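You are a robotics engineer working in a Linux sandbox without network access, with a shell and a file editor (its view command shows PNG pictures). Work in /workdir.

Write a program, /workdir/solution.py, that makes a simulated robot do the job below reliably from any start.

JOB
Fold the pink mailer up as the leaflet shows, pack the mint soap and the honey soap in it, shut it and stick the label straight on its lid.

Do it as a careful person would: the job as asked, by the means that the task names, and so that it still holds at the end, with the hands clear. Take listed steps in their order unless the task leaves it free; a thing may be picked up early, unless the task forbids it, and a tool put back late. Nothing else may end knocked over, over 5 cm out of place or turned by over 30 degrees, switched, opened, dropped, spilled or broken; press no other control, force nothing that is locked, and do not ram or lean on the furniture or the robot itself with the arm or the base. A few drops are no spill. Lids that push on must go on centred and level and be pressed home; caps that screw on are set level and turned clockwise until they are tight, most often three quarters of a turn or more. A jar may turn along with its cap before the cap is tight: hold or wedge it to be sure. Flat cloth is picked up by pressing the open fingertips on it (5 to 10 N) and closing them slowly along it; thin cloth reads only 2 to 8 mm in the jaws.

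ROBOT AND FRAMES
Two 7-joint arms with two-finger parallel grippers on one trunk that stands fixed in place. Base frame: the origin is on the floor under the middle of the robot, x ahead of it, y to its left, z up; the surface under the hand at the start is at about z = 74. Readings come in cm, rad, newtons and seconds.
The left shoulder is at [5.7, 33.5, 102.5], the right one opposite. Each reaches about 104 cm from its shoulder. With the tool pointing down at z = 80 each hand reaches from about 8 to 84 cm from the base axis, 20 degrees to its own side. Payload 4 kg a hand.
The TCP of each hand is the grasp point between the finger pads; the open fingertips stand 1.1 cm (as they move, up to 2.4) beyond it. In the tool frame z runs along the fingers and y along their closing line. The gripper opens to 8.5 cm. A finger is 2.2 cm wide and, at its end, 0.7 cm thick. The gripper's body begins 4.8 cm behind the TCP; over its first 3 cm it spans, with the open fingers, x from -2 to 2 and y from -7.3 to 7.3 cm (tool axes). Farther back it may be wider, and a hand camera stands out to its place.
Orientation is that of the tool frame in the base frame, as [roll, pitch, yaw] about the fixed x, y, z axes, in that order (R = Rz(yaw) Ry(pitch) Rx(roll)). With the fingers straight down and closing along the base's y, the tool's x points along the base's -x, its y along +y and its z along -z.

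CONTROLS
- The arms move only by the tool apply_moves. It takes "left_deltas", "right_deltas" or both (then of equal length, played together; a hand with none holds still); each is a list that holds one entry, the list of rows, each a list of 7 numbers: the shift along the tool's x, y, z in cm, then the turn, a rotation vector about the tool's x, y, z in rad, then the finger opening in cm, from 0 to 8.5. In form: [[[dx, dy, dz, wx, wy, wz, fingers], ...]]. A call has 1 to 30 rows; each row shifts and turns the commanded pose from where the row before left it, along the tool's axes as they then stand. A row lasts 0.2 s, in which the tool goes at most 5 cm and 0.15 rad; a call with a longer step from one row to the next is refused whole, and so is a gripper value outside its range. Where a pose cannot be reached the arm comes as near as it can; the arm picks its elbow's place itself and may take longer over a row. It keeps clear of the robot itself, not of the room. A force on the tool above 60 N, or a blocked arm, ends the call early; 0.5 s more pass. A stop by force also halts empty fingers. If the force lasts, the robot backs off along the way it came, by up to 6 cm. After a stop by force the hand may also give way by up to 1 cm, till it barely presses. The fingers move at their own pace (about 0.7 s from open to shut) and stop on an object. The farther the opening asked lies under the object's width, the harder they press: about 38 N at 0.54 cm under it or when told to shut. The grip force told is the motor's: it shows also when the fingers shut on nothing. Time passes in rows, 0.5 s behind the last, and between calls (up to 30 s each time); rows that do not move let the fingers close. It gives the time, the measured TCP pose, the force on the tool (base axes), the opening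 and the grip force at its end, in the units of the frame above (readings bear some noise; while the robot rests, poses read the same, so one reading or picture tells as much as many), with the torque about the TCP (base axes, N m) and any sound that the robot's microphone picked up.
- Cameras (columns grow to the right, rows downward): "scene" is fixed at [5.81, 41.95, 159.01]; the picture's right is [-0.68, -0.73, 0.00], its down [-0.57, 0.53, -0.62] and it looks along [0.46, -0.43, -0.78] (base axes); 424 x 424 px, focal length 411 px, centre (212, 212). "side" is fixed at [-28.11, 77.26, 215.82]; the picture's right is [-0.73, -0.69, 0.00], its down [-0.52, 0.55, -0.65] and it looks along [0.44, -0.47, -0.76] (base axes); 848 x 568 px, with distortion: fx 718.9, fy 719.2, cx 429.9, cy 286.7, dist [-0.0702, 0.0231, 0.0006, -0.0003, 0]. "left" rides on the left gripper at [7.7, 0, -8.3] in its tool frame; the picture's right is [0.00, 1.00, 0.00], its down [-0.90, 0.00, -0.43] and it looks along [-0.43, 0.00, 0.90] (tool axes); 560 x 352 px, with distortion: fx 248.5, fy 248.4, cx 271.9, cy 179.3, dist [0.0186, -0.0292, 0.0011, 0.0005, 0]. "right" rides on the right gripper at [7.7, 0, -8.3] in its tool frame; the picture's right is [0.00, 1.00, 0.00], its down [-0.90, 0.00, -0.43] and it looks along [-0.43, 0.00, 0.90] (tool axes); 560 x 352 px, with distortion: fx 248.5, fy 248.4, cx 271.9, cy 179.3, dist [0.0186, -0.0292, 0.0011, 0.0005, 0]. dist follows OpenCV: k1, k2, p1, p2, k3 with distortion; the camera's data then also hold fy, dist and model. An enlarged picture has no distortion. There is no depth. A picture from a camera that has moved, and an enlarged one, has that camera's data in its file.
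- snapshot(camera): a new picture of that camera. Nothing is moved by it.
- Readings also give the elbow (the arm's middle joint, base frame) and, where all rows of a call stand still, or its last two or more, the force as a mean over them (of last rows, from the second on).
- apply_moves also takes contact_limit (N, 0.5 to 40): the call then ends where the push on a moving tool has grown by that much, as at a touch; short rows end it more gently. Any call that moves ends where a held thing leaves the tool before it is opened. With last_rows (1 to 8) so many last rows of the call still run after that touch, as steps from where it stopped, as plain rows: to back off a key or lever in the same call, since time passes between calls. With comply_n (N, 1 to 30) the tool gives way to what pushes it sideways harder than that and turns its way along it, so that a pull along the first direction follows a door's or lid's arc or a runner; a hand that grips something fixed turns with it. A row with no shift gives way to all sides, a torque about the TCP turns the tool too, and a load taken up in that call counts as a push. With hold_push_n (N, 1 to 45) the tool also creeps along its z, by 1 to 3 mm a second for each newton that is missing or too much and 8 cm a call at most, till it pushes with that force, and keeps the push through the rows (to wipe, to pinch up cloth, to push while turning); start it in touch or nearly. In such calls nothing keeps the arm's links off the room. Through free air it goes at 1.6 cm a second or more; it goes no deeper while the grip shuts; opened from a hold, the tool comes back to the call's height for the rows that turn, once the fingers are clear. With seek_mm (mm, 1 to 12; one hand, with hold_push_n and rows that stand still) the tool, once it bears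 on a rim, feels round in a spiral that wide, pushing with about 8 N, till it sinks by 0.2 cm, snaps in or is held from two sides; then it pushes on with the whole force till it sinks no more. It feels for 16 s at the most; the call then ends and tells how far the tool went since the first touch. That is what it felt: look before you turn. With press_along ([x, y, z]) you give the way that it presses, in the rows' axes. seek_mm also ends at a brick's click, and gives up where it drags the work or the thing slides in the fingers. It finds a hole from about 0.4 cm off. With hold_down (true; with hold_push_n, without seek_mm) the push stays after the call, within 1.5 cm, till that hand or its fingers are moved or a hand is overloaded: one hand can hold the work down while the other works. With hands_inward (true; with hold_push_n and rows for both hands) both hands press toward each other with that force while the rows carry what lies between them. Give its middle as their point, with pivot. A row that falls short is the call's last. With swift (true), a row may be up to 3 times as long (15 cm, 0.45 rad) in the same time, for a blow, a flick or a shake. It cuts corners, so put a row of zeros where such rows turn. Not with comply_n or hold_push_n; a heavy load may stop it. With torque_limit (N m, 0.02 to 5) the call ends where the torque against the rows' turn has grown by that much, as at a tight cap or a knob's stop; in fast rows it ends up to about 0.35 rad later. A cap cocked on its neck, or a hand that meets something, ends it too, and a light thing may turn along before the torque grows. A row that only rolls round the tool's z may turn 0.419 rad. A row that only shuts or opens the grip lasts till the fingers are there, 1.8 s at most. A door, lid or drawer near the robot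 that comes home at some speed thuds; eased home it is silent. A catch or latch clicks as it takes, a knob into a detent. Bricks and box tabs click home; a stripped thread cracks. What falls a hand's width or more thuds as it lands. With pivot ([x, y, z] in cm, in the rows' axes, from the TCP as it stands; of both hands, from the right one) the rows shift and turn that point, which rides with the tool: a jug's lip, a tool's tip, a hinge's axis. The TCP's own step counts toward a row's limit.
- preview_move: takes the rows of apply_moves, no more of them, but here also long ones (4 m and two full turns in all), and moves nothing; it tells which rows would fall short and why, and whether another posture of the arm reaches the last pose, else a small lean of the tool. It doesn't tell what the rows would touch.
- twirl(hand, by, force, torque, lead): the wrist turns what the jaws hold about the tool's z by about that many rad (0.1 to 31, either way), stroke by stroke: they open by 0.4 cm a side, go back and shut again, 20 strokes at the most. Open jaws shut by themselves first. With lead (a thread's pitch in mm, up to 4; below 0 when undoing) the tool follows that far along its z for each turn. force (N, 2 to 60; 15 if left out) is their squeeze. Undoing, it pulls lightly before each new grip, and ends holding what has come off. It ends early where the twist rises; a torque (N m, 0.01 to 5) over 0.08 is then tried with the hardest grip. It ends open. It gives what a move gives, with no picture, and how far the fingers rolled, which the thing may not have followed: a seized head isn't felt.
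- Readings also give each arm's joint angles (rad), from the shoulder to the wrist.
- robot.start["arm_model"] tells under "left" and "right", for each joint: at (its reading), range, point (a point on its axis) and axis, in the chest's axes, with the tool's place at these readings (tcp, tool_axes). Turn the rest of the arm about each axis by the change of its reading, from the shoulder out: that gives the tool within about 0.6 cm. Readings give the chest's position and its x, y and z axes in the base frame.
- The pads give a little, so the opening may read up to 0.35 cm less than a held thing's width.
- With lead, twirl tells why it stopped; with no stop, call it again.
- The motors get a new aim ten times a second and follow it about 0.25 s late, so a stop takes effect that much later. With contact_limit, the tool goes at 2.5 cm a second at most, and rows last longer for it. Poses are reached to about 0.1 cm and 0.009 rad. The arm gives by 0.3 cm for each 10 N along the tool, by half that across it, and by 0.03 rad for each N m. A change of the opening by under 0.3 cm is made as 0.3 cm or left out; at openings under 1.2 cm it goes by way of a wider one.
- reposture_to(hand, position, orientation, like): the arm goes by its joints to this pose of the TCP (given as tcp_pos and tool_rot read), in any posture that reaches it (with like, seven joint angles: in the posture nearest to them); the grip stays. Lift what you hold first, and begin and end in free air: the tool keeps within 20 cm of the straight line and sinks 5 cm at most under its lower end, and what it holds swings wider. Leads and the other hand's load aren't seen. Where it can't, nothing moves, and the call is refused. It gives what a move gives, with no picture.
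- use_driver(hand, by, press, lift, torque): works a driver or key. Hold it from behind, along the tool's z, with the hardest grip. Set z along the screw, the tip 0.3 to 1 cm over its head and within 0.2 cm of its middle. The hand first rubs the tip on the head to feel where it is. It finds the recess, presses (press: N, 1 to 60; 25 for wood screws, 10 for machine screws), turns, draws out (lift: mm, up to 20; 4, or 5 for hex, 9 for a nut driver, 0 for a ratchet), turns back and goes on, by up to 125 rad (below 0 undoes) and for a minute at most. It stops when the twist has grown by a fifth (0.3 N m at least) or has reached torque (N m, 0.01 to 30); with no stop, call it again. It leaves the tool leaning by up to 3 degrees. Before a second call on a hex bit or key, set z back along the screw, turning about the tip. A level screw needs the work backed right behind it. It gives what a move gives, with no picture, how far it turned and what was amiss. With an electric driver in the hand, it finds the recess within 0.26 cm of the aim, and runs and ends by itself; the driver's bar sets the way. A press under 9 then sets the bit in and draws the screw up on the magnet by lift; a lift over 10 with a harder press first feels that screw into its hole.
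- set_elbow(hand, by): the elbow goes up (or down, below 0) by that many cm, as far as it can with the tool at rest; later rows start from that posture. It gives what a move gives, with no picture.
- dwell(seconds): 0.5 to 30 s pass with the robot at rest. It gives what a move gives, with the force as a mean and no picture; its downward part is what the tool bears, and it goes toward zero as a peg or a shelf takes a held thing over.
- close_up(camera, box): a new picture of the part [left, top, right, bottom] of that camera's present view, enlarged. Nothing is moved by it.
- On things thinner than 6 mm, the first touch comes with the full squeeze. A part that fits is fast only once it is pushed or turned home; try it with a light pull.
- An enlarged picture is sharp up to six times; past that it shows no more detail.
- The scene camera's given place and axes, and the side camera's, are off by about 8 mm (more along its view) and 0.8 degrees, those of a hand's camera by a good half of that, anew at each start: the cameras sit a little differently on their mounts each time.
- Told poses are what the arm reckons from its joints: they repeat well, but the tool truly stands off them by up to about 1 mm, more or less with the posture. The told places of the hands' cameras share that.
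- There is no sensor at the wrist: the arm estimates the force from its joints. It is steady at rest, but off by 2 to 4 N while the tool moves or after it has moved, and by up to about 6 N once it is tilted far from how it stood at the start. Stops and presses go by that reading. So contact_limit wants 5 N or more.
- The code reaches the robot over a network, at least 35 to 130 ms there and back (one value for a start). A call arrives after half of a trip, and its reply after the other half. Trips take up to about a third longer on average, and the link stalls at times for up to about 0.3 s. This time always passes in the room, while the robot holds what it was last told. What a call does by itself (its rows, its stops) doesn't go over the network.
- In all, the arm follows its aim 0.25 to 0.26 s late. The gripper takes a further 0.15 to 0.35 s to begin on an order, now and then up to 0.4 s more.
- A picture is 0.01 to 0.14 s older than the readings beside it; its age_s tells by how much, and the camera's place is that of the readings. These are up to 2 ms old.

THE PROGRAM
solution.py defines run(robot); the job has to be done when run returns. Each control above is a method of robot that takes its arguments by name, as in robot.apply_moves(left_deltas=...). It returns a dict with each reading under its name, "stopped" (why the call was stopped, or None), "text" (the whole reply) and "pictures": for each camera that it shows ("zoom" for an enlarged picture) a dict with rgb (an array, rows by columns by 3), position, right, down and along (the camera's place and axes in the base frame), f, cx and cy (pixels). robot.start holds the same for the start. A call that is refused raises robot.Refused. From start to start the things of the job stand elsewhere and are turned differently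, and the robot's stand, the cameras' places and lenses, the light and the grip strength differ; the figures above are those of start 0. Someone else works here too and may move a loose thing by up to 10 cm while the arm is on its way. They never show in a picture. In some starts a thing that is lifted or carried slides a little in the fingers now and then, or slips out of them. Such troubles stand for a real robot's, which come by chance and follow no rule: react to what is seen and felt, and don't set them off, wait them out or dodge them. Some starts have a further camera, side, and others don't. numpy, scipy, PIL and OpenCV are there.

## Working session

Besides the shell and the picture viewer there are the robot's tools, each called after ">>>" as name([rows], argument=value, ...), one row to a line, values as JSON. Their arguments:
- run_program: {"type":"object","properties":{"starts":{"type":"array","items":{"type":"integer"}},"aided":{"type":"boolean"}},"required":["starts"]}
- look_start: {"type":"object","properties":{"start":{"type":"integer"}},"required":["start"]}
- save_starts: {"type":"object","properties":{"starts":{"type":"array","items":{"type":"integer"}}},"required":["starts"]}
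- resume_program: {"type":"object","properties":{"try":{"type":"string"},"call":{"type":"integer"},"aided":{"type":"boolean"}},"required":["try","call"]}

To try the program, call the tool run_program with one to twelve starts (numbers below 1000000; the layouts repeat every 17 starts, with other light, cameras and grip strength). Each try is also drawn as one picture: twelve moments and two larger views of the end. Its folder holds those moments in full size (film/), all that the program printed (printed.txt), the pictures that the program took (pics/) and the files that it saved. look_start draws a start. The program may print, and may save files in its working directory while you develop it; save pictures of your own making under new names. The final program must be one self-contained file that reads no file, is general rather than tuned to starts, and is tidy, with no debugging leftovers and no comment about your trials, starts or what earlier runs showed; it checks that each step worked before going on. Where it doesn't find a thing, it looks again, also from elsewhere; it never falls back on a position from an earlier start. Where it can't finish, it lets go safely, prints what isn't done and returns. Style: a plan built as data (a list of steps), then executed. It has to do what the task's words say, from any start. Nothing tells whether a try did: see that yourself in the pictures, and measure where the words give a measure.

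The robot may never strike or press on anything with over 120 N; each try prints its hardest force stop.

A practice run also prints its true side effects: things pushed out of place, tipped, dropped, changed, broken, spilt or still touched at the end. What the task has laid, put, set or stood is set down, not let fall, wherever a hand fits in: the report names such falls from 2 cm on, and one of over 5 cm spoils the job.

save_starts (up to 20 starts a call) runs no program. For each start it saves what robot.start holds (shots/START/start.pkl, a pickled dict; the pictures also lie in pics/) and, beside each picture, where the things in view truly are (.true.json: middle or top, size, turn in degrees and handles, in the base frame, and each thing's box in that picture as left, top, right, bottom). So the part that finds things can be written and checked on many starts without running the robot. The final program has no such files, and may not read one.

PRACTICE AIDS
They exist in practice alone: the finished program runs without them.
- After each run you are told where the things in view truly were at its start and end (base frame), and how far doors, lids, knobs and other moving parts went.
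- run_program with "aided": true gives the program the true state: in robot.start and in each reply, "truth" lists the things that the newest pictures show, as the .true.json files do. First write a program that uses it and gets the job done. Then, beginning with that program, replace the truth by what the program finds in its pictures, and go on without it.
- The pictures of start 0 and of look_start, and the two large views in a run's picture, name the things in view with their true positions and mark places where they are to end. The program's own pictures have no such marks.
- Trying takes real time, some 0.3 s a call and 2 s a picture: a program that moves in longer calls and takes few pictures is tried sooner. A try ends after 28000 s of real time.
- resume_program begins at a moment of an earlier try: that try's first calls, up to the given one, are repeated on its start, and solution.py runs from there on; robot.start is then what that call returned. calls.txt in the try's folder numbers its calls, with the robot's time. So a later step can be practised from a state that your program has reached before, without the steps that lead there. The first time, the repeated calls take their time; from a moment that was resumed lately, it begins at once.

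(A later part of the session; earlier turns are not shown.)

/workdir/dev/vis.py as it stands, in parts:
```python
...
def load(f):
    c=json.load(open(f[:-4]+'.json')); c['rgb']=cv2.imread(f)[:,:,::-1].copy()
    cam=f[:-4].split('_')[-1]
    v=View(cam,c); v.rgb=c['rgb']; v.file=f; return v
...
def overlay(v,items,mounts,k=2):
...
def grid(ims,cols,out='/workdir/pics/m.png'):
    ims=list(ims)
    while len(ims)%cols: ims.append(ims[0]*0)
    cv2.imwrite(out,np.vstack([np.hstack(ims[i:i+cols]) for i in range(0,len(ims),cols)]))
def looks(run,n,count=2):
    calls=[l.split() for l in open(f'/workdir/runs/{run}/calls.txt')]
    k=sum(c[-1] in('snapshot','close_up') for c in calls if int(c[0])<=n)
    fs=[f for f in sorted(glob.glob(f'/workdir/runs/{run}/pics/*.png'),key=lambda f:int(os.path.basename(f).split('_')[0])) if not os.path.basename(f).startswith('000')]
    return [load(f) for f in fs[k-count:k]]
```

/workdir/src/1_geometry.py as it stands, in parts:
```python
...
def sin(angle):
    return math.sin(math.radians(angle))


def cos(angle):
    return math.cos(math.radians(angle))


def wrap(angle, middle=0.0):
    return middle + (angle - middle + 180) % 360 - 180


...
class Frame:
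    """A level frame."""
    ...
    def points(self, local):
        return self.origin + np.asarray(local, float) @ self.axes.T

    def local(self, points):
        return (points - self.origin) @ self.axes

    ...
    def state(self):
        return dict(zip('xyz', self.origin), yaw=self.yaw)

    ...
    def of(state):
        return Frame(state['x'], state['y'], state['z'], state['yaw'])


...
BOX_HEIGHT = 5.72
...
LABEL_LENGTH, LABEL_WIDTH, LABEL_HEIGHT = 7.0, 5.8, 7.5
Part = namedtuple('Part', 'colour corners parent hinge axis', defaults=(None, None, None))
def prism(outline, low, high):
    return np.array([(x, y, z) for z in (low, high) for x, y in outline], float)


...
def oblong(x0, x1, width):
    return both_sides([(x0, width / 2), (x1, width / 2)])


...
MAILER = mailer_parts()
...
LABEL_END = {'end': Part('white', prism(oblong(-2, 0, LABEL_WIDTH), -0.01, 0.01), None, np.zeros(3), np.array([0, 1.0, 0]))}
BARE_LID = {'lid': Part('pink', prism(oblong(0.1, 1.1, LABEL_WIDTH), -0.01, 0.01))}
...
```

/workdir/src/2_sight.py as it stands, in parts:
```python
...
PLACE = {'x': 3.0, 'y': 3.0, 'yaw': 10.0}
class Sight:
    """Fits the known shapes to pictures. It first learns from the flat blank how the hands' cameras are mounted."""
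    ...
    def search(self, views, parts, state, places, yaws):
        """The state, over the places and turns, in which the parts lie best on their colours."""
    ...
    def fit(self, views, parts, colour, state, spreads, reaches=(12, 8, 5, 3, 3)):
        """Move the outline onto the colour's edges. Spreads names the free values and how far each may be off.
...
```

```bash
cd /workdir; cat runs/053_start39/log.txt | sed 's/ l[bf]e89\| li9.\| lo90\| lt8.\| r[bf]e89\| ri9.\| ro90\| rt8.\| [lr]w8.\| F89\| B91//g; s/  */ /g; s/\(err [^ ]* [^ ]* [^ ]*\).*/\1/' | cut -c1-130 | head -72; grep '^  label' runs/053_start39/log.txt
```

```text
STEP 16 call 370 t0 shut the lid
 371 t693 rise_to:648 l[ 2 -1 -3]g3.44 r[-1 -1 2]g8.53 L-1 T57 box[-0.1 -0.1] -1/0 
 373 t700 shut_lid:1246 l[ 1 -1 0]g3.44 r[ 0 -1 3]g8.53 B89 L-1 T57 box[-0.1 -0.1] -1/0 
 glance@375 ag 0.94 d 0.06 -0.1
 376 t703 shut_lid:1248 l[ 1 -1 1]g3.44 r[ 0 -1 2]g8.53 B90 L5 T110 box[-0.1 -0.1] -1/0 
 377 t706 shut_lid:1249 l[1 0 1]g3.53 r[-1 0 3]g8.53 L67 T109 box[0.2 0. ] 0/0 
 378 t709 shut_lid:1252 l[ 1 -2 2]g4.68 r[0 1 2]g8.53 L68 T104 box[ 0.2 -0.1] -1/0 
 379 t710 shut_lid:1253 l[ 1 -3 3]g4.68 r[0 1 2]g8.53 L91 T89 box[ 0.2 -0.1] -1/0 
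 380 t712 shut_lid:1254 l[ 1 -2 7]g4.72 r[0 0 2]g8.53 L91 T88 box[ 0.2 -0.1] -1/0 
 381 t713 lift:589 l[-1 1 0]g4.64 r[0 1 2]g8.53 L91 T88 box[ 0.2 -0.1] -1/0 
 382 t716 rise_to:648 l[-1 -2 0]g8.53 r[0 1 2]g8.53 box[ 0.2 -0.1] -1/0 
 look@385 (50.8 9.5 0.5) ag 1.00 err 0.02 0.07 0.5
 peak 7
STEP 17 call 385 t722 take the label
 hand (1, 64)
 388 t727 rise_to:648 l[ 1 -1 -2]g2.21 r[1 0 2]g8.53 L91 T88 box[-0. -0.1] -1/0 
 390 t738 take_label:1311 l[-1 1 -3]g2.21 r[-1 0 3]g8.53 L91 T88 box[-0. -0.1] -1/0 
 392 t741 take_label:1315 l[ 0 2 -1]g2.21 r[-1 0 3]g8.53 L91 T88 box[-0. -0.1] -1/0 
 393 t742 grip:586 l[ 1 1 -1]g1.28 r[-1 0 3]g8.53 L91 T88 box[-0. -0.1] -1/0 
 394 t744 grip:586 l[-1 1 -3]g0.04 r[-1 0 3]g8.53 L91 T88 box[-0. -0.1] -1/0 
 joints [ 0.8 1.2 -0.6 1.8 -0.5 -1.4 2.2]
 395 t746 lift:589 l[-2 -2 -2]g0.04 r[-1 0 3]g8.53 L91 T88 box[-0. -0.1] -1/0 
 joints [ 0.8 1. -0.7 1.8 -0.6 -1.3 2.3]
 396 t747 take_label:1320 l[0 2 0]g0.04 r[-1 0 3]g8.53 L91 T88 box[-0. -0.1] -1/0 
 joints [-0.9 1.2 -1.3 2.2 -0.2 0.1 2.8]
 peak 3
STEP 18 call 398 t752 lay the label straight on the lid
 joints [-0.9 1.2 -1.3 2.2 -0.2 0.1 2.8]
 look@400 (50.9 9.5 0.3) ag 0.99 err 0.08 0.12 0.3
 joints [-0.9 1.4 -1.2 2.2 -0.1 -0. 2.8]
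 401 t757 lay_label:1369 l[2 0 0]g0.04 r[1 0 1]g8.53 L91 T88 box[-0.1 -0.1] -0/0 
 joints [-0.9 1.4 -1.2 2.2 -0.1 -0. 2.8]
 402 t760 lay_label:1370 l[ 0 0 -2]g0.04 r[-1 0 2]g0.00 L91 T88 box[-0.1 -0.1] -0/0 
 joints [-0.9 1.5 -1.1 2.2 -0. -0.1 2.9]
 403 t762 lay_label:1372 l[ 1 0 -1]g0.04 r[0 0 2]g0.00 L91 T88 box[-0.1 -0.1] -0/0 
 edge@404 0.27 -0.09 -6.8 ag 0.60 end 17 true label [ 0.3 -2.2 7.2] yaw -5.0 tilt 19
 joints [-0.9 1.4 -1.2 2.2 -0. -0. 2.8]
 405 t764 lay_label:1376 l[ 0 -1 -2]g0.04 r[-1 0 2]g0.00 L91 T88 box[-0.1 -0.1] -1/0 
 joints [-0.8 1.4 -1.2 2.3 0. -0.3 2.6]
 406 t765 lay_label:1379 l[-1 0 -3]g0.04 r[-1 0 2]g0.00 L91 T88 box[-0.1 -0.1] -1/0 
 joints [-0.8 1.4 -1.1 2.3 0.1 -0.3 2.7]
 407 t768 lay_label:1372 l[ 1 1 -2]g0.04 r[-1 0 2]g0.00 L91 T88 box[-0.1 -0.1] -1/0 
 edge@408 -0.02 -0.07 -2.0 ag 0.60 end 16 true label [ 0.1 -2.5 7.2] yaw 1.0 tilt 20
 joints [-0.8 1.3 -1.2 2.3 0.1 -0.3 2.6]
 409 t770 lay_label:1376 l[ 0 0 -4]g0.04 r[-1 0 2]g0.00 L91 T88 box[-0.1 -0.1] -1/0 
 joints [-0.8 1.3 -1.1 2.3 0. -0.3 2.6]
 410 t770 lay_label:1379 l[ 0 0 -2]g0.04 r[-1 0 2]g0.00 L91 T88 box[-0.1 -0.1] -1/0 
 joints [-0.8 1.4 -1.1 2.3 0.1 -0.4 2.6]
 411 t773 lay_label:1372 l[ 1 1 -2]g0.04 r[-1 0 2]g0.00 L91 T88 box[-0.1 -0.1] -1/0 
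 edge@412 -0.02 -0.06 -0.4 ag 0.60 end 15 true label [ 0. -2.6 7.2] yaw 2.0 tilt 20
 joints [-0.8 1.4 -1.1 2.3 0.1 -0.4 2.6]
 413 t774 press:718 l[ 1 1 -2]g0.04 r[0 1 2]g0.00 L91 T88 box[-0.1 -0.1] -1/0 
 joints [-0.8 1.4 -1.1 2.3 0.1 -0.4 2.6]
 414 t775 press:719 l[ 1 -1 -3]g0.04 r[-3 -2 10]g0.00 L92 T88 box[-0.1 -0.1] -1/0 
 joints [-0.8 1.4 -1.1 2.3 0.1 -0.4 2.6]
 415 t777 grip:586 l[-1 0 -3]g1.28 r[-2 -1 9]g0.00 L92 T88 box[-0.1 -0. ] -1/0 
 416 t779 lay_label:1383 l[ 0 -1 -1]g1.28 r[-2 -1 9]g0.00 L92 T88 box[-0.1 -0. ] -1/0 
 417 t780 lay_label:1384 l[ 0 -2 -1]g1.28 r[-2 -1 9]g0.00 L92 T88 box[-0.1 -0. ] -1/0 
 418 t781 lift:589 l[-1 -1 -2]g1.28 r[-1 0 0]g0.00 L92 T88 box[-0.1 -0. ] -1/0 
 419 t783 rise_to:648 l[-1 1 -3]g8.53 r[ 1 -1 1]g0.00 L92 T88 box[-0.1 -0. ] -1/0 
 421 t791 rise_to:648 l[ 0 -3 -1]g8.53 r[0 1 0]g8.48 box[-0.1 -0. ] -1/0 
 look@424 (50.8 9.6 0.5) ag 1.00 err 0.05 0.07 0.5
 label [-0.3 -2.6 5.7] yaw 7.0 ag 1.00 true label [-0.3 -2.6 5.7] yaw 7.0 tilt 3
 peak 10
STEP 19 call 426 t792 press the label on
 427 t794 rise_to:648 l[ 3 -1 -2]g0.00 r[1 0 2]g8.48 box[-0.1 -0.1] -1/0 
 429 t798 approach:705 l[-1 -2 1]g0.00 r[ 0 -1 2]g8.48 L92 T88 box[-0.1 -0.1] -1/0 
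 glance@431 ag 0.91 d 0.04 -0.2
 432 t800 approach:708 l[0 0 0]g0.00 r[0 0 2]g8.53 L92 T88 box[-0.1 -0.1] -1/0 
 433 t803 press_label:1411 l[-1 -2 0]g0.00 r[0 0 3]g8.48 L92 T88 box[-0.1 -0.1] -1/0 
 434 t806 press_label:1411 l[ 0 -5 -2]g0.00 r[0 0 3]g8.48 L92 T88 box[-0.1 -0.1] -1/0 
 435 t809 press_label:1411 l[-2 -3 -1]g0.00 r[0 0 3]g8.48 L92 T88 box[-0.1 -0.1] -1/0 
  label [-0.3 -2.6  5.7] yaw 7.0 ag 1.00 true label [-0.3 -2.6  5.7] yaw 7.0 tilt 3
  label [-0.3 -2.6  5.7] yaw 6.6 ag 1.00 true label [-0.3 -2.6  5.6] yaw 7.0 tilt 3
  label [-0.3 -2.6  5.7] yaw 6.7 ag 1.00 true label [-0.3 -2.6  5.6] yaw 7.0 tilt 3
  label [-0.3 -2.6  5.7] yaw 6.7 ag 1.00 true label [-0.3 -2.6  5.6] yaw 6.0 tilt 3
  label [-0.3 -2.6  5.7] yaw 6.6 ag 1.00 true label [-0.3 -2.7  5.6] yaw 6.0 tilt 3
```

```bash
cd /workdir
cat > dev/t12.py <<'E'
exec(open('/workdir/dev/vis.py').read())
import pickle
def strip(a,b): return prism(oblong(a,b,LABEL_WIDTH),-.01,.01)
Y=np.array([0,1.,0])
def model(L): return {'roll':Part('white',strip(-.02,0),None,np.zeros(3),np.array([cos(20),0,-sin(20)])),
   'end':Part('white',strip(-2.5,0),'roll',np.zeros(3),Y),'rest':Part('white',strip(-L,-2.5),'end',np.array([-2.5,0,0]),Y)}
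data=[('052_start37',437,None),('052_start37',441,5.8),('053_start39',404,None),('053_start39',412,7.0),('051_start0',450,-.2),('051_start1',402,.7),('051_start11',437,.2),('052_start38',456,-.2),('052_start40',417,-1.1),('052_start41',391,.9),('052_start12',480,None)]
ims=[]
for run,n,final in data:
    fs=sorted(f for f in glob.glob(f'/workdir/runs/{run}/look_*.pkl') if int(f[-7:-4])<n); D=pickle.load(open(fs[-1],'rb'))
    v=looks(run,n,1)[0]; S=Sight(); S.mounts=D['mounts']
    box,_=S.fit([v],MAILER,'pink',D['after'],PLACE)
    place=Frame(*Frame.of(box).points([0,-2.2,BOX_HEIGHT]),box['yaw'])
    g=dict(Frame(*place.points([3.5,0,0]),place.yaw).state(),end=15.)
    g=S.search([v],{**LABEL_END,**BARE_LID},g,[place.points([x,y,0])[:2] for x in np.arange(2,5,.3) for y in np.arange(-2,2.1,.3)],[place.yaw])
    print(run,n,final,'cam',place.local(v.origin).round(1),end=' ')
    for L in (5,7):
        M=model(L); e,ag=S.fit([v],M,'white',dict(g,rest=8.),{**PLACE,'end':4.,'rest':4.,'roll':10.},(16,12,8,5,3,3))
        print('| L%d'%L,place.local(Frame.of(e).origin)[:2]-[3.5,0],'yaw %.1f roll %.0f end %.0f rest %.0f ag %.2f'%(wrap(e['yaw']-place.yaw),e['roll'],e['end'],e['rest'],ag),end=' ')
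    print()
    ims.append(overlay(v,[(M,'white',e)],S.mounts)[40:380,360:760])
grid(ims,4)
E
python3 dev/t12.py
```

```text
052_start37 437 None cam [-3.  -2.  21.6] | L5 [ 0.24 -0.19] yaw -5.5 roll 11 end 12 rest 3 ag 0.83 | L7 [ 0.24 -0.2 ] yaw -5.2 roll 12 end 14 rest 3 ag 0.85 
052_start37 441 5.8 cam [-3.  -2.  21.6] | L5 [0.08 0.04] yaw 5.7 roll 8 end 13 rest 5 ag 0.83 | L7 [0.08 0.07] yaw 6.6 roll 10 end 14 rest 4 ag 0.83 Traceback (most recent call last):
  File "/workdir/dev/t12.py", line 11, in <module>
    v=looks(run,n,1)[0]; S=Sight(); S.mounts=D['mounts']
      ~~~~~~~~~~~~~~^^^
IndexError: list index out of range
```

View /workdir/pics/m.png

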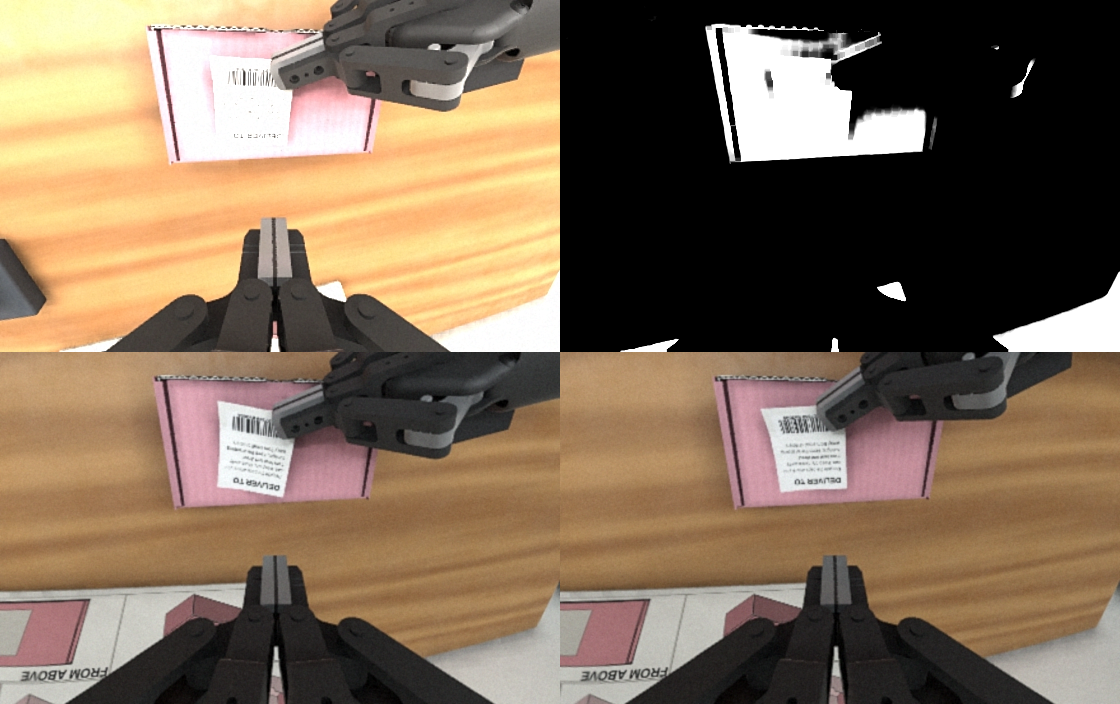

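```bash
cd /workdir; ls; ls dev src; cat dev/build.sh; cat dev/t12.py; cat src/5_label*
```

```text
__pycache__
dev
pics
runs
shots
solution.py
src
start0
dev:
__pycache__
base.py
build.sh
cfg.json
colstat.py
dry.py
e.py
ed.py
hooks.py
job.py
mean.npy
model.py
mont.py
rect.py
scat.py
show.sh
side.py
sum.sh
t1.py
t10.py
t11.py
t12.py
t2.py
t3.py
t4.py
t5.py
t6.py
t7.py
t8.py
t9.py
top.py
vis.py

src:
1_geometry.py
2_sight.py
3_hands.py
4_job.py
5_label.py
6_plan.py
#!/bin/bash
# build.sh            -> final program;   build.sh '{json cfg}' -> with development hooks
cd /workdir
cat src/[1-9]*.py > solution.py
if [ -n "$1" ]; then echo "$1" > dev/cfg.json; cat dev/hooks.py >> solution.py; fi
python3 -m py_compile solution.py && wc -l solution.py
exec(open('/workdir/dev/vis.py').read())
import pickle
def strip(a,b): return prism(oblong(a,b,LABEL_WIDTH),-.01,.01)
Y=np.array([0,1.,0])
def model(L): return {'roll':Part('white',strip(-.02,0),None,np.zeros(3),np.array([cos(20),0,-sin(20)])),
   'end':Part('white',strip(-2.5,0),'roll',np.zeros(3),Y),'rest':Part('white',strip(-L,-2.5),'end',np.array([-2.5,0,0]),Y)}
data=[('052_start37',437,None),('052_start37',441,5.8),('053_start39',404,None),('053_start39',412,7.0),('051_start0',450,-.2),('051_start1',402,.7),('051_start11',437,.2),('052_start38',456,-.2),('052_start40',417,-1.1),('052_start41',391,.9),('052_start12',480,None)]
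ims=[]
for run,n,final in data:
    fs=sorted(f for f in glob.glob(f'/workdir/runs/{run}/look_*.pkl') if int(f[-7:-4])<n); D=pickle.load(open(fs[-1],'rb'))
    v=looks(run,n,1)[0]; S=Sight(); S.mounts=D['mounts']
    box,_=S.fit([v],MAILER,'pink',D['after'],PLACE)
    place=Frame(*Frame.of(box).points([0,-2.2,BOX_HEIGHT]),box['yaw'])
    g=dict(Frame(*place.points([3.5,0,0]),place.yaw).state(),end=15.)
    g=S.search([v],{**LABEL_END,**BARE_LID},g,[place.points([x,y,0])[:2] for x in np.arange(2,5,.3) for y in np.arange(-2,2.1,.3)],[place.yaw])
    print(run,n,final,'cam',place.local(v.origin).round(1),end=' ')
    for L in (5,7):
        M=model(L); e,ag=S.fit([v],M,'white',dict(g,rest=8.),{**PLACE,'end':4.,'rest':4.,'roll':10.},(16,12,8,5,3,3))
        print('| L%d'%L,place.local(Frame.of(e).origin)[:2]-[3.5,0],'yaw %.1f roll %.0f end %.0f rest %.0f ag %.2f'%(wrap(e['yaw']-place.yaw),e['roll'],e['end'],e['rest'],ag),end=' ')
    print()
    ims.append(overlay(v,[(M,'white',e)],S.mounts)[40:380,360:760])
grid(ims,4)


# ---------------------------------------------------------------- the label

def label_place(job):
    """Where the leaflet shows the label: straight, and right of the lid's middle."""
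    return Frame(*Frame.of(job.box).points([0, -2.2, BOX_HEIGHT]), job.box['yaw'])


def label_grip(frame, side, slant, x=-2.55, z=0.3, opening=2.2):
    """The hand lies nearly level and comes at a slant to a corner of the label's free end."""
    return frame.pose(side, x, 1.3, z, -90 - slant, -78 * cos(slant), 78 * sin(slant), opening)


def label_landing(frame, side, slant, height, twist=0.0):
    """The pose that holds the label's end at a height, sloping down to where its far edge is to lie.

    The twist makes up for a label that sits turned in the fingers.
    """
    q = label_grip(frame, side, slant, LABEL_LENGTH / 2 - math.sqrt(5.9 ** 2 - min(height, 3.8) ** 2), height, 0.0)
    return swung(swung(q, q[:3], UP * twist), q[:3], frame.axes[:, 1] * 28)


def choose_label_hand(job):
    """The hand and the slant with which both the stand and the lid are most easily reached."""
    def ease(choice):
        grip = label_grip(Frame.of(job.label), *choice)
        poses = (grip, raised(offset(grip, z=6), 22), label_landing(label_place(job), *choice, 2.1))
        return min(8, *map(job.hands.arms[choice[0]].ease, poses)) - 0.1 * abs(choice[1] - 64)
    return max(((side, slant) for side in BOTH for slant in range(52, 77, 4)), key=ease)


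def watch_label(job, side):
    job.rise_to(side, job.lookout(side, job.label, 14 if side == RIGHT else 26, 50))
    return job.views([side])


def see_label(job):
    """Look for the label's stand near where it was, then all over the table, with either hand."""
    for side in (RIGHT, LEFT):
        views = watch_label(job, side)
        label = job.find_label(views, job.label) or job.find_label(views)
        if label:
            job.label = label
            return label
    raise Trouble('the label is not on its stand')


def take_label(job):
    hands, label = job.hands, see_label(job)
    side, job.slant = choose_label_hand(job)
    grip = label_grip(Frame.of(label), side, job.slant)
    job.rise_to(-side, job.lookout(-side, label, 14 if side == LEFT else 26, 50))
    job.rise_to(side, raised(offset(grip, z=6), 22))
    hands.move(side, offset(grip, z=6))
    seen, agreement = job.sight.settle(job.views([-side]), LABEL, 'white', label)
    if agreement < 0.3 or apart(seen, label) > 0.6:
        raise Trouble('the label has moved')
    hands.move(side, grip, step=1)
    hands.grip(side, 1.3, settle=0)
    hands.grip(side, 0)
    job.label_hand = side
    hands.lift(side, 6, step=1)
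    hands.move(side, raised(hands.aim[side], 19), step=2)
    hands.reposture(side, label_landing(label_place(job), side, job.slant, 13))


def label_is_taken(job):
    if job.label_hand and job.find_label(watch_label(job, -job.label_hand), job.label):
        job.label_hand = None
    return bool(job.label_hand)


def return_label(job):
    """Lay a label that is still in the hand back on its stand."""
    side, job.label_hand = job.label_hand, None
    grip = label_grip(Frame.of(job.label), side, job.slant, opening=0.0)
    job.hands.move(side, [raised(job.hands.aim[side], 15), raised(grip, 15), grip], step=2, most_turn=5)
    job.release(side, 2.2, 6)


def see_far_edge(job, side):
    """How far the label's landed far edge lies off its place, along X and Y, and how far it is turned; None if unclear."""
    views = job.views([side])
    box, _ = job.sight.fit(views, MAILER, 'pink', job.box, PLACE)
    if apart(box, job.box) > 0.6:
        raise Trouble('the mailer has moved')
    job.box = box
    place = label_place(job)
    guess = dict(Frame(*place.points([LABEL_LENGTH / 2, 0, 0]), place.yaw).state(), end=15.0)
    places = [place.points([x, y, 0])[:2] for x in np.arange(2, 5, 0.3) for y in np.arange(-2, 2.1, 0.3)]
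    guess = job.sight.search(views, {**LABEL_END, **BARE_LID}, guess, places, [place.yaw])
    edge, agreement = job.sight.fit(views, LABEL_END, 'white', guess, {**PLACE, 'end': 5.0}, (16, 12, 8, 5, 3, 3))
    x, y, _ = place.local(Frame.of(edge).origin)
    return (x - LABEL_LENGTH / 2, y, wrap(edge['yaw'] - place.yaw)) if agreement > 0.5 else None


def lay_label(job):
    """Land the label's far edge, set it right by sight, pin it with the other hand and let the rest down."""
    hands, side = job.hands, job.label_hand
    if not side:
        return
    job.rise_to(-side, job.lookout(-side))
    job.measure(job.views([-side]))
    aim, twist = label_place(job), 0.0

    def landing(*heights):
        return [label_landing(aim, side, job.slant, height, twist) for height in heights]

    def pin():
        return label_place(job).pose(-side, 2.6, 0.4, 0, -180, 0, 10)

    hands.move(side, landing(8, 4.8), step=2, most_turn=5)
    hands.move(-side, [raised(shifted(pin(), job.along(2, 0, 0)), 24), shifted(pin(), job.along(2, 0, 11))])
    for tries_left in (3, 2, 1, 0):
        hands.move(side, landing(3.8, 3.3, 2.8, 2.1), step=0.5, settle=1)
        x, y, yaw = see_far_edge(job, -side) or (0, 0, 0)
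        if not tries_left or (math.hypot(x, y) < 0.25 and abs(yaw) < 1.2):
            break
        hands.move(side, landing(2.8, 3.3, 3.8, 4.8), step=0.7)
        twist -= yaw
        aim.origin -= job.along(x - 1.3 * side * sin(yaw), y - 5.9 * sin(yaw), 0)
        hands.move(side, landing(4.8), step=1, most_turn=3)
    job.press(-side, pin(), 0.4)
    hands.grip(side, 1.3)
    job.label_hand = None
    hands.move(side, offset(hands.aim[side], z=5), step=0.7)
    hands.move(side, raised(offset(hands.aim[side], z=4), 23))
    hands.lift(-side, 3)


def label_is_laid(job):
    if job.label_hand:
        return False
    job.look()
    views, place = job.views(), label_place(job).state()
    guess = job.sight.search(views, LABEL, place, job.table.places(0.5, place, 3), [place['yaw']])
    job.label, agreement = job.sight.settle(views, LABEL, 'white', guess, (0, -15, 15))
    return agreement > 0.5


def label_is_straight(job):
    return label_is_laid(job) and apart(job.label, label_place(job).state()) < 1.5 and abs(wrap(job.label['yaw'] - job.box['yaw'])) < 5


def press_label(job):
    """Dab the label down all over, from its far edge to its near one; this also presses the lid home."""
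    frame = Frame.of(job.label)
    side = job.handier(lambda side: [frame.pose(side, 2.5, 0, 18, -180)])
    dabs = [frame.pose(side, x, 0, 0, -180, 0, 0, opening) for opening in (0.0, 3.6) for x in (2.5, 0.8, -0.8, -2.5)]
    job.approach(side, shifted(dabs[0], UP * 1.5), glance=True)
    for dab in dabs:
        if job.hands.aim[side][6] != dab[6]:
            job.hands.grip(side, dab[6], settle=3)
        job.hands.move(side, [shifted(dab, UP * height) for height in (1.5, 0.3, -0.5, -0.5, -0.5, -0.5, 1.5)], step=0.7)
```

```bash
cd /workdir; cat src/1_* src/2_*
```

```text
"""Fold the pink mailer, pack both soaps, shut the lid and stick the label on it.

Lengths are in cm and angles in degrees. A side is +1 (left) or -1 (right).

A hand pose is the array [x, y, z, heading, lean x, lean y, opening]: the place of the fingertips,
the direction of the hand's camera side, and the way the wrist leans off the vertical.
The mailer's own frame sits under the middle of its floor, with X toward the lid and Y to the left.
"""
import math
from collections import namedtuple
from contextlib import contextmanager, suppress
from functools import partial

import cv2
import numpy as np
from scipy.spatial.transform import Rotation

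LEFT, RIGHT = 1, -1
BOTH = (LEFT, RIGHT)
NAME = {LEFT: 'left', RIGHT: 'right'}
UP = np.array([0.0, 0.0, 1.0])


class Trouble(Exception):
    """A step cannot go on as it was planned."""


# ---------------------------------------------------------------- poses and frames

def sin(angle):
    return math.sin(math.radians(angle))


def cos(angle):
    return math.cos(math.radians(angle))


def wrap(angle, middle=0.0):
    return middle + (angle - middle + 180) % 360 - 180


def turn(vector):
    return Rotation.from_rotvec(vector, degrees=True).as_matrix()


def pose(x, y, z, heading, lean_x=0.0, lean_y=0.0, opening=0.0):
    return np.array([x, y, z, heading, lean_x, lean_y, opening], float)


def shifted(q, shift):
    return np.r_[q[:3] + shift, q[3:]]


def opened(q, opening):
    return np.r_[q[:6], opening]


def tool_axes(q):
    return turn([-q[5], q[4], 0]) @ turn(UP * q[3]) @ np.diag([1.0, -1.0, -1.0])


def offset(q, x=0.0, y=0.0, z=0.0):
    """The pose that has the point (x, y, z) of its tool axes where q has the middle of its fingertips."""
    return shifted(q, -tool_axes(q) @ [x, y, z])


def finger_length(opening):
    """How far the fingertips, which swing on their links, stand beyond the TCP."""
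    return math.sqrt(5.75 ** 2 - (opening / 2 - 0.55) ** 2) - 3.32


def to_tcp(q):
    axes = tool_axes(q)
    return q[:3] - axes[:, 2] * finger_length(q[6]), axes


def from_tcp(point, axes, opening, heading_near):
    up = -axes[:, 2]
    flat = max(math.hypot(up[0], up[1]), 1e-9)
    lean = math.degrees(math.atan2(flat, up[2])) * up[:2] / flat
    ahead = turn([-lean[1], lean[0], 0]).T @ axes[:, 0]
    heading = wrap(math.degrees(math.atan2(ahead[1], ahead[0])), heading_near)
    return np.r_[point - up * finger_length(opening), heading, lean, opening]


def swung(q, centre, vector):
    """The pose q turned about a point by a rotation vector."""
    point, axes = to_tcp(q)
    return from_tcp(centre + turn(vector) @ (point - centre), turn(vector) @ axes, q[6], q[3])


class Frame:
    """A level frame."""

    def __init__(self, x, y, z, yaw):
        self.origin = np.array([x, y, z], float)
        self.yaw = wrap(yaw)
        self.axes = turn(UP * yaw)

    def points(self, local):
        return self.origin + np.asarray(local, float) @ self.axes.T

    def local(self, points):
        return (points - self.origin) @ self.axes

    def pose(self, side, x, y, z, heading, lean_x=0.0, lean_y=0.0, opening=0.0):
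        """A pose given in this frame as for the left hand, and mirrored for the right one."""
        lean = self.axes[:2, :2] @ [lean_x, side * lean_y]
        return pose(*self.points([x, side * y, z]), side * heading + self.yaw, *lean, opening)

    def state(self):
        return dict(zip('xyz', self.origin), yaw=self.yaw)

    @staticmethod
    def of(state):
        return Frame(state['x'], state['y'], state['z'], state['yaw'])


# ---------------------------------------------------------------- the shapes of the things

TABLE = 74.0
CARD = 0.16
FRONT, BACK, LID, TUCK = -4.91, 4.9, 10.52, 20.06
EAR, OUTER, TOP, INNER, WING = 8.86, 9.09, 14.68, 15.16, 8.26
FRONT_EDGE, TUCK_EDGE, SIDE_EDGE = -10.46, 25.25, 20.7
BOX_HEIGHT = 5.72
SOAP_LENGTH, SOAP_WIDTH, SOAP_HEIGHT = 7.0, 4.8, 2.0
LABEL_LENGTH, LABEL_WIDTH, LABEL_HEIGHT = 7.0, 5.8, 7.5

Part = namedtuple('Part', 'colour corners parent hinge axis', defaults=(None, None, None))


def prism(outline, low, high):
    return np.array([(x, y, z) for z in (low, high) for x, y in outline], float)


def both_sides(half):
    return half + [(x, -y) for x, y in half[::-1]]


def oblong(x0, x1, width):
    return both_sides([(x0, width / 2), (x1, width / 2)])


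def mailer_parts():
    """The panels as they lie in the flat blank, each after the one that it is hinged to; the floor can tip off the table."""
    def panel(outline, parent, hinge, axis):
        return Part('pink', prism(outline, 0, CARD), parent, np.r_[hinge, CARD / 2], np.r_[axis, 0.0])

    parts = {
        'floor': panel(oblong(FRONT, BACK, 2 * OUTER), None, (BACK, 0), (0, 1)),
        'front': panel(oblong(FRONT_EDGE, FRONT, 2 * EAR), 'floor', (FRONT, 0), (0, 1)),
        'back': panel(oblong(BACK, LID, 2 * EAR), 'floor', (BACK, 0), (0, -1)),
        'lid': panel(oblong(LID, TUCK, 2 * WING), 'back', (LID, 0), (0, -1)),
        'tuck': panel(both_sides([(TUCK, 7.9), (23.1, 7.9), (24.6, 7.25), (TUCK_EDGE, 5.7)]), 'lid', (TUCK, 0), (0, -1)),
    }
    ear = [(10.46, EAR), (10.2, 11.0), (8.85, 13.4), (5.15, 13.4), (5.15, EAR)]
    wing = [(10.7, WING), (10.8, 9.2), (11.15, 10.0), (11.72, 10.8), (12.48, 11.5), (13.5, 12.3),
            (14.7, 13.03), (17.9, 13.03), (19.7, WING)]
    for side, name in NAME.items():
        for flap, parent, crease, outline in (
                ('front ear', 'front', EAR, [(-x, y) for x, y in ear]),
                ('back ear', 'back', EAR, ear),
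                ('outer', 'floor', OUTER, [(-5, OUTER), (-5, TOP), (5, TOP), (5, OUTER)]),
                ('top', name + ' outer', TOP, [(-4.85, TOP), (-4.85, INNER), (4.85, INNER), (4.85, TOP)]),
                ('inner', name + ' top', INNER, [(-4.7, INNER), (-4.4, SIDE_EDGE), (4.4, SIDE_EDGE), (4.7, INNER)]),
                ('wing', 'lid', WING, wing)):
            parts[f'{name} {flap}'] = panel([(x, side * y) for x, y in outline], parent, (0, side * crease), (side, 0))
    return parts


def soap_parts(colour):
    return {'soap': Part(colour, prism(oblong(-SOAP_LENGTH / 2, SOAP_LENGTH / 2, SOAP_WIDTH), 0, SOAP_HEIGHT))}


MAILER = mailer_parts()
LABEL = {'label': Part('white', prism(oblong(-LABEL_LENGTH / 2, LABEL_LENGTH / 2, LABEL_WIDTH), -0.01, 0.01))}
LABEL_END = {'end': Part('white', prism(oblong(-2, 0, LABEL_WIDTH), -0.01, 0.01), None, np.zeros(3), np.array([0, 1.0, 0]))}
BARE_LID = {'lid': Part('pink', prism(oblong(0.1, 1.1, LABEL_WIDTH), -0.01, 0.01))}
STAND = {'foot': Part('dark', prism(oblong(-1.55, 8.45, 10), -LABEL_HEIGHT, 1.5 - LABEL_HEIGHT)),
         **{x: Part('wood', prism(oblong(x - 1, x + 1, 14), -LABEL_HEIGHT, 0.1 - LABEL_HEIGHT)) for x in (-4.5, 11.5)}}


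def corners(parts, state):
    """Every part's corners in the base frame; the state holds x, y, z, yaw and the angles of folded hinges."""
    frame = Frame.of(state)
    placed = {None: (frame.axes, frame.origin)}
    for name, part in parts.items():
        axes, origin = placed[part.parent]
        if state.get(name):
            fold = turn(part.axis * state[name])
            axes, origin = axes @ fold, origin + axes @ (part.hinge - fold @ part.hinge)
        placed[name] = axes, origin
    return [part.corners @ placed[name][0].T + placed[name][1] for name, part in parts.items()]


# ---------------------------------------------------------------- pictures

def ramp(value, low, high):
    return np.clip((value - low) / (high - low), 0, 1)


def colour_maps(rgb):
    """For each colour, how surely a pixel shows a thing of that colour and how surely it shows what lies round it.

    Colours are told by their hue, after the wooden table has set the white balance.
    """
    smooth = cv2.GaussianBlur(rgb.astype(np.float32), (0, 0), 0.7)
    log = np.log(smooth + 1)
    red, blue, light = log[..., 0] - log[..., 1], log[..., 2] - log[..., 1], log[..., 1]
    clipped = ramp(smooth[..., 0], 246, 252)
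    washed_out = clipped.mean() > 0.25
    table = (red - blue > 0.45) & (light > 3.9)
    light = light - (np.median(light[table]) if table.mean() > 0.02 else 4.8)
    if table.mean() > 0.02 and not washed_out:
        red, blue = red - np.median(red[table]) + 0.29, blue - np.median(blue[table]) - 0.38
    hue, strength = np.degrees(np.arctan2(blue, red)), np.hypot(red, blue)
    lit = ramp(light, -1.3, -0.9)
    reddish = lit * np.maximum(ramp(red, 0.08, 0.16), clipped * washed_out)
    pink = reddish * ramp(blue, -0.28, -0.04)
    honey = lit * ramp(hue, -62, -68) * ramp(hue, -104, -96) * ramp(strength, 0.2, 0.35) * (not washed_out)
    mint = lit * ramp(hue, -100, -108) * ramp(hue, -165, -150) * ramp(strength, 0.1, 0.2)
    wood = (reddish - pink) * (1 - honey)
    pale = (1 - wood - pink) * ramp(light, -0.4, -0.1)
    white = ramp(smooth.min(2), 245, 251) if washed_out else ramp(strength, 0.22, 0.1) * ramp(light, 0.0, 0.25)
    white = cv2.morphologyEx(white, cv2.MORPH_CLOSE, np.ones((5, 5)))
    dark = ramp(light, -0.3, -0.6) * (1 - reddish)
    ground = wood + pink
    plain = ground * (not washed_out)
    return {'pink': (pink, wood), 'wood': (wood, 1 - wood), 'mint': (mint, plain / 5), 'honey': (honey, plain / 5),
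            'pale': (pale, plain), 'white': (white, 1 - white), 'dark': (dark, ground)}


def sample(image, pixels, blend=cv2.INTER_LINEAR):
    """The image's values at a two-dimensional array of pixel positions; zero outside."""
    return cv2.remap(image.astype(np.float32), pixels.astype(np.float32), None, blend)


class View:
    """One picture with its camera."""

    def __init__(self, camera, picture):
        self.camera = camera
        self.origin = np.array(picture['position'], float)
        self.axes = np.array([picture[axis] for axis in ('right', 'down', 'along')], float).T
        self.focal = np.array([picture['f'], picture.get('fy', picture['f'])])
        self.centre = np.array([picture['cx'], picture['cy']])
        self.lens = picture.get('dist')
        self.size = picture['rgb'].shape[:2]
        self.maps = colour_maps(picture['rgb'])

    def project(self, points, mounts):
        """Pixel positions of points; mounts holds how far each camera sits off its told place and axes."""
        error = [mounts.get((self.camera, index), 0.0) for index in range(6)]
        local = ((points - self.origin) @ self.axes - error[:3]) @ turn(error[3:])
        flat = local[..., :2] / np.maximum(local[..., 2:], 1.0)
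        if self.lens is not None:
            k1, k2, p1, p2, k3 = self.lens
            x, y = np.clip(flat[..., 0], -1.5, 1.5), np.clip(flat[..., 1], -1.5, 1.5)
            r = np.minimum(x * x + y * y, 2.2)
            skew = np.stack([2 * p1 * x * y + p2 * (r + 2 * x * x), 2 * p2 * x * y + p1 * (r + 2 * y * y)], -1)
            flat = flat * (1 + r * (k1 + r * (k2 + r * k3)))[..., None] + skew
        return np.clip(self.centre + self.focal * flat, -3000, 3000)

    def votes(self, colour):
        own, other = self.maps[colour]
        return own - other

    def draw(self, solids, mounts, scale=1):
        """The mask that convex solids cover, and for each solid the corners on its outline."""
        mask = np.zeros((self.size[0] * scale, self.size[1] * scale), np.uint8)
        pixels = np.split(self.project(np.vstack(solids), mounts), np.cumsum([len(solid) for solid in solids])[:-1])
        rims = [cv2.convexHull(part.astype(np.float32), returnPoints=False)[:, 0] for part in pixels]
        for part, rim in zip(pixels, rims):
            cv2.fillConvexPoly(mask, np.round(((part[rim] + 0.5) * scale - 0.5) * 16).astype(np.int32), 1, shift=4)
        return mask, rims

    def outline(self, solids, mounts):
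        """Points along the solids' common outline, as weights on their corners, and the outward direction at each."""
        mask, rims = self.draw(solids, mounts, 2)
        points = np.vstack(solids)
        pixels = self.project(points, mounts)
        weights, normals = [np.zeros((0, len(points)))], [np.zeros((0, 2))]
        for rim, first in zip(rims, np.cumsum([0] + [len(solid) for solid in solids])):
            for a, b in zip(rim + first, np.roll(rim, -1) + first):
                along = pixels[b] - pixels[a]
                count = min(int(np.linalg.norm(along) / 4), 50)
                if count:
                    rows = np.zeros((count, len(points)))
                    rows[:, b] = (np.arange(count) + 0.5) / count
                    rows[:, a] = 1 - rows[:, b]
                    weights.append(rows)
                    normals.append(np.tile([along[1], -along[0]] / np.linalg.norm(along), (count, 1)))
        weights, normals = np.vstack(weights), np.vstack(normals)
        if not len(weights):
            return weights, normals
        beyond = self.project(weights @ points, mounts)[:, None] + normals[:, None] * np.array([[1.2], [2.5], [4.0]])
        free = sample(1 - mask, beyond * 2 + 0.5, cv2.INTER_NEAREST).min(1) > 0
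        return weights[free], normals[free]

    def edges(self, colour, pixels, normals, reach):
        """How far along each normal the colour's edge lies, how clear it is, and whether the picture tells anything there."""
        steps = np.arange(-reach - 3, reach + 3.1, 0.5)
        own, other = (sample(image, pixels[:, None] + normals[:, None] * steps[:, None]) for image in self.maps[colour])
        windows = [np.lib.stride_tricks.sliding_window_view(values, 13, 1) for values in (own, other)]
        clear = windows[0][..., :5].mean(2) * windows[1][..., -5:].mean(2)
        best = (clear * (1 - 0.3 * np.abs(steps[6:-6]) / reach)).argmax(1)
        rows = np.arange(len(pixels))
        known = (windows[0] + windows[1])[:, clear.shape[1] // 2].mean(1) > 0.7
        share = (0.5 + (windows[0] - windows[1])[rows, best] / 2).sum(1)
        return steps[best] - 0.25 + share / 2, clear[rows, best], known


# ---------------------------------------------------------------- finding things in pictures

PLACE = {'x': 3.0, 'y': 3.0, 'yaw': 10.0}


class Sight:
    """Fits the known shapes to pictures. It first learns from the flat blank how the hands' cameras are mounted."""

    def __init__(self):
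        self.mounts = {}

    def search(self, views, parts, state, places, yaws):
        """The state, over the places and turns, in which the parts lie best on their colours."""
        solids = corners(parts, dict(state, x=0, y=0, yaw=0))
        mixes = np.random.default_rng(0)
        places = np.c_[places, np.zeros(len(places))]
        scores = np.zeros((len(yaws), len(places)))
        for colour in {part.colour for part in parts.values()}:
            inside = np.vstack([mixes.dirichlet(np.full(len(solid), 0.15), max(4, 40 // len(parts))) @ solid
                                for solid, part in zip(solids, parts.values()) if part.colour == colour])
            for view in views:
                votes = view.votes(colour)
                for row, yaw in zip(scores, yaws):
                    row += sample(votes, view.project(places[:, None] + inside @ turn(UP * yaw).T, self.mounts)).sum(1)
        guesses = [dict(state, x=x, y=y, yaw=yaw) for (x, y, _), yaw in zip(places[scores.argmax(1)], yaws)]
        return max(guesses, key=lambda guess: self.cover(views, parts, guess))

    def cover(self, views, parts, state):
        """How many pixels of their own colours the parts cover, less those of the surroundings."""
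        solids, total = corners(parts, state), 0.0
        for colour in {part.colour for part in parts.values()}:
            own = [solid for solid, part in zip(solids, parts.values()) if part.colour == colour]
            total += sum(view.votes(colour)[view.draw(own, self.mounts)[0] > 0].sum() for view in views)
        return total

    def scan(self, views, parts, state, key, values):
        """The state with the one of the values that suits the pictures best; of equal ones, that nearest to the present."""
        return max(({**state, key: value} for value in values),
                   key=lambda guess: self.cover(views, parts, guess) - 0.5 * abs(guess[key] - state.get(key, 0)))

    def fit(self, views, parts, colour, state, spreads, reaches=(12, 8, 5, 3, 3)):
        """Move the outline onto the colour's edges. Spreads names the free values and how far each may be off.

        Returns the new state and the share of the outline that lies on an edge.
        """
        state = {**self.mounts, **state}
        keys = list(spreads)
        spread = np.array([spreads[key] for key in keys], float)
        start = np.array([state.get(key, 0.0) for key in keys])
        values, agreement = start.copy(), 0.0
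        for reach in reaches:
            state.update(zip(keys, values))
            nudged = [{**state, key: state[key] + 0.01} for key in keys]
            solids = corners(parts, state)
            points, moved = np.vstack(solids), [np.vstack(corners(parts, other)) for other in nudged]
            normal_matrix, pull = np.diag(spread ** -2), (start - values) * spread ** -2
            hits = told = 0
            for view in views:
                weights, normals = view.outline(solids, state)
                if not len(weights):
                    continue
                pixels = view.project(weights @ points, state)
                gaps, clear, known = view.edges(colour, pixels, normals, reach)
                halo = (view.camera, colour)
                gaps -= state.get(halo, 0.0)
                slopes = np.array([((view.project(weights @ there, other) - pixels) * normals).sum(1) / 0.01 + (key == halo)
                                   for key, there, other in zip(keys, moved, nudged)])
                trust = ramp(clear, 0.2, 0.5) / (1 + (gaps / (0.3 * reach)) ** 2)
                normal_matrix += (slopes * trust) @ slopes.T
                pull += (slopes * trust) @ gaps
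                hits += (known & (clear > 0.3) & (np.abs(gaps) < 2)).sum()
                told += known.sum()
            values = values + np.linalg.solve(normal_matrix, pull)
            agreement = hits / max(told, 20)
        state.update(zip(keys, values))
        return {key: value for key, value in state.items() if key in spreads or key not in self.mounts}, agreement

    def settle(self, views, parts, colour, state, turns=(0,)):
        """The best fit of a small thing's place, begun from each of the turns."""
        fits = [self.fit(views, parts, colour, dict(state, yaw=state['yaw'] + by), PLACE, (10, 7, 5, 3, 3)) for by in turns]
        return max(fits, key=lambda fit: fit[1])

    def calibrate(self, views, state):
        """Fit the flat blank and the cameras' mounts together."""
        spreads = {(view.camera, index): 0.5 for view in views for index in (*range(6), 'pink')}
        spreads.update(PLACE)
        state, agreement = self.fit(views, MAILER, 'pink', state, spreads, (14, 10, 8, 5, 3, 3, 2))
        self.mounts = {key: state.pop(key) for key in list(state) if isinstance(key, tuple)}
        return state, agreement


class Table:
    """A map of the table top: where it is, and where its bare wood was seen."""

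    CELL = 0.5

    def __init__(self, views, mounts):
        self.cells = np.stack(np.meshgrid(np.arange(10, 95, self.CELL), np.arange(-70, 70, self.CELL), indexing='ij'), -1)
        points = np.dstack([self.cells, np.full(self.cells.shape[:2], TABLE)])
        wood = np.max([sample(view.maps['wood'][0], view.project(points, mounts)) for view in views], 0) > 0.6
        count, patches, sizes, _ = cv2.connectedComponentsWithStats(cv2.morphologyEx(wood.astype(np.uint8), cv2.MORPH_OPEN, np.ones((3, 3))))
        if count < 2:
            raise Trouble('the table is not in view')
        self.bare = (patches == 1 + sizes[1:, cv2.CC_STAT_AREA].argmax()).astype(np.uint8)
        self.top = cv2.fillConvexPoly(np.zeros_like(self.bare), cv2.convexHull(cv2.findNonZero(self.bare)), 1)
        self.near_edge = np.median([column[used > 0][0, 0] for column, used in zip(self.cells.swapaxes(0, 1), self.top.T) if used.any()])

    def shadow(self, solids):
        """The cells under the solids."""
        mask = np.zeros_like(self.bare)
        for solid in solids:
            cv2.fillConvexPoly(mask, cv2.convexHull(np.round((solid[:, 1::-1] - self.cells[0, 0, ::-1]) / self.CELL).astype(np.int32)), 1)
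        return mask

    def distance(self, mask):
        """How far each cell lies from the mask."""
        return cv2.distanceTransform((mask == 0).astype(np.uint8), cv2.DIST_L2, 5) * self.CELL

    def places(self, spacing, near=None, within=15):
        """Places on the table, all over it or round the place of a state."""
        every = round(spacing / self.CELL)
        places = self.cells[::every, ::every][self.top[::every, ::every] > 0]
        return places if near is None else places[np.hypot(*(places - [near['x'], near['y']]).T) < within]
```

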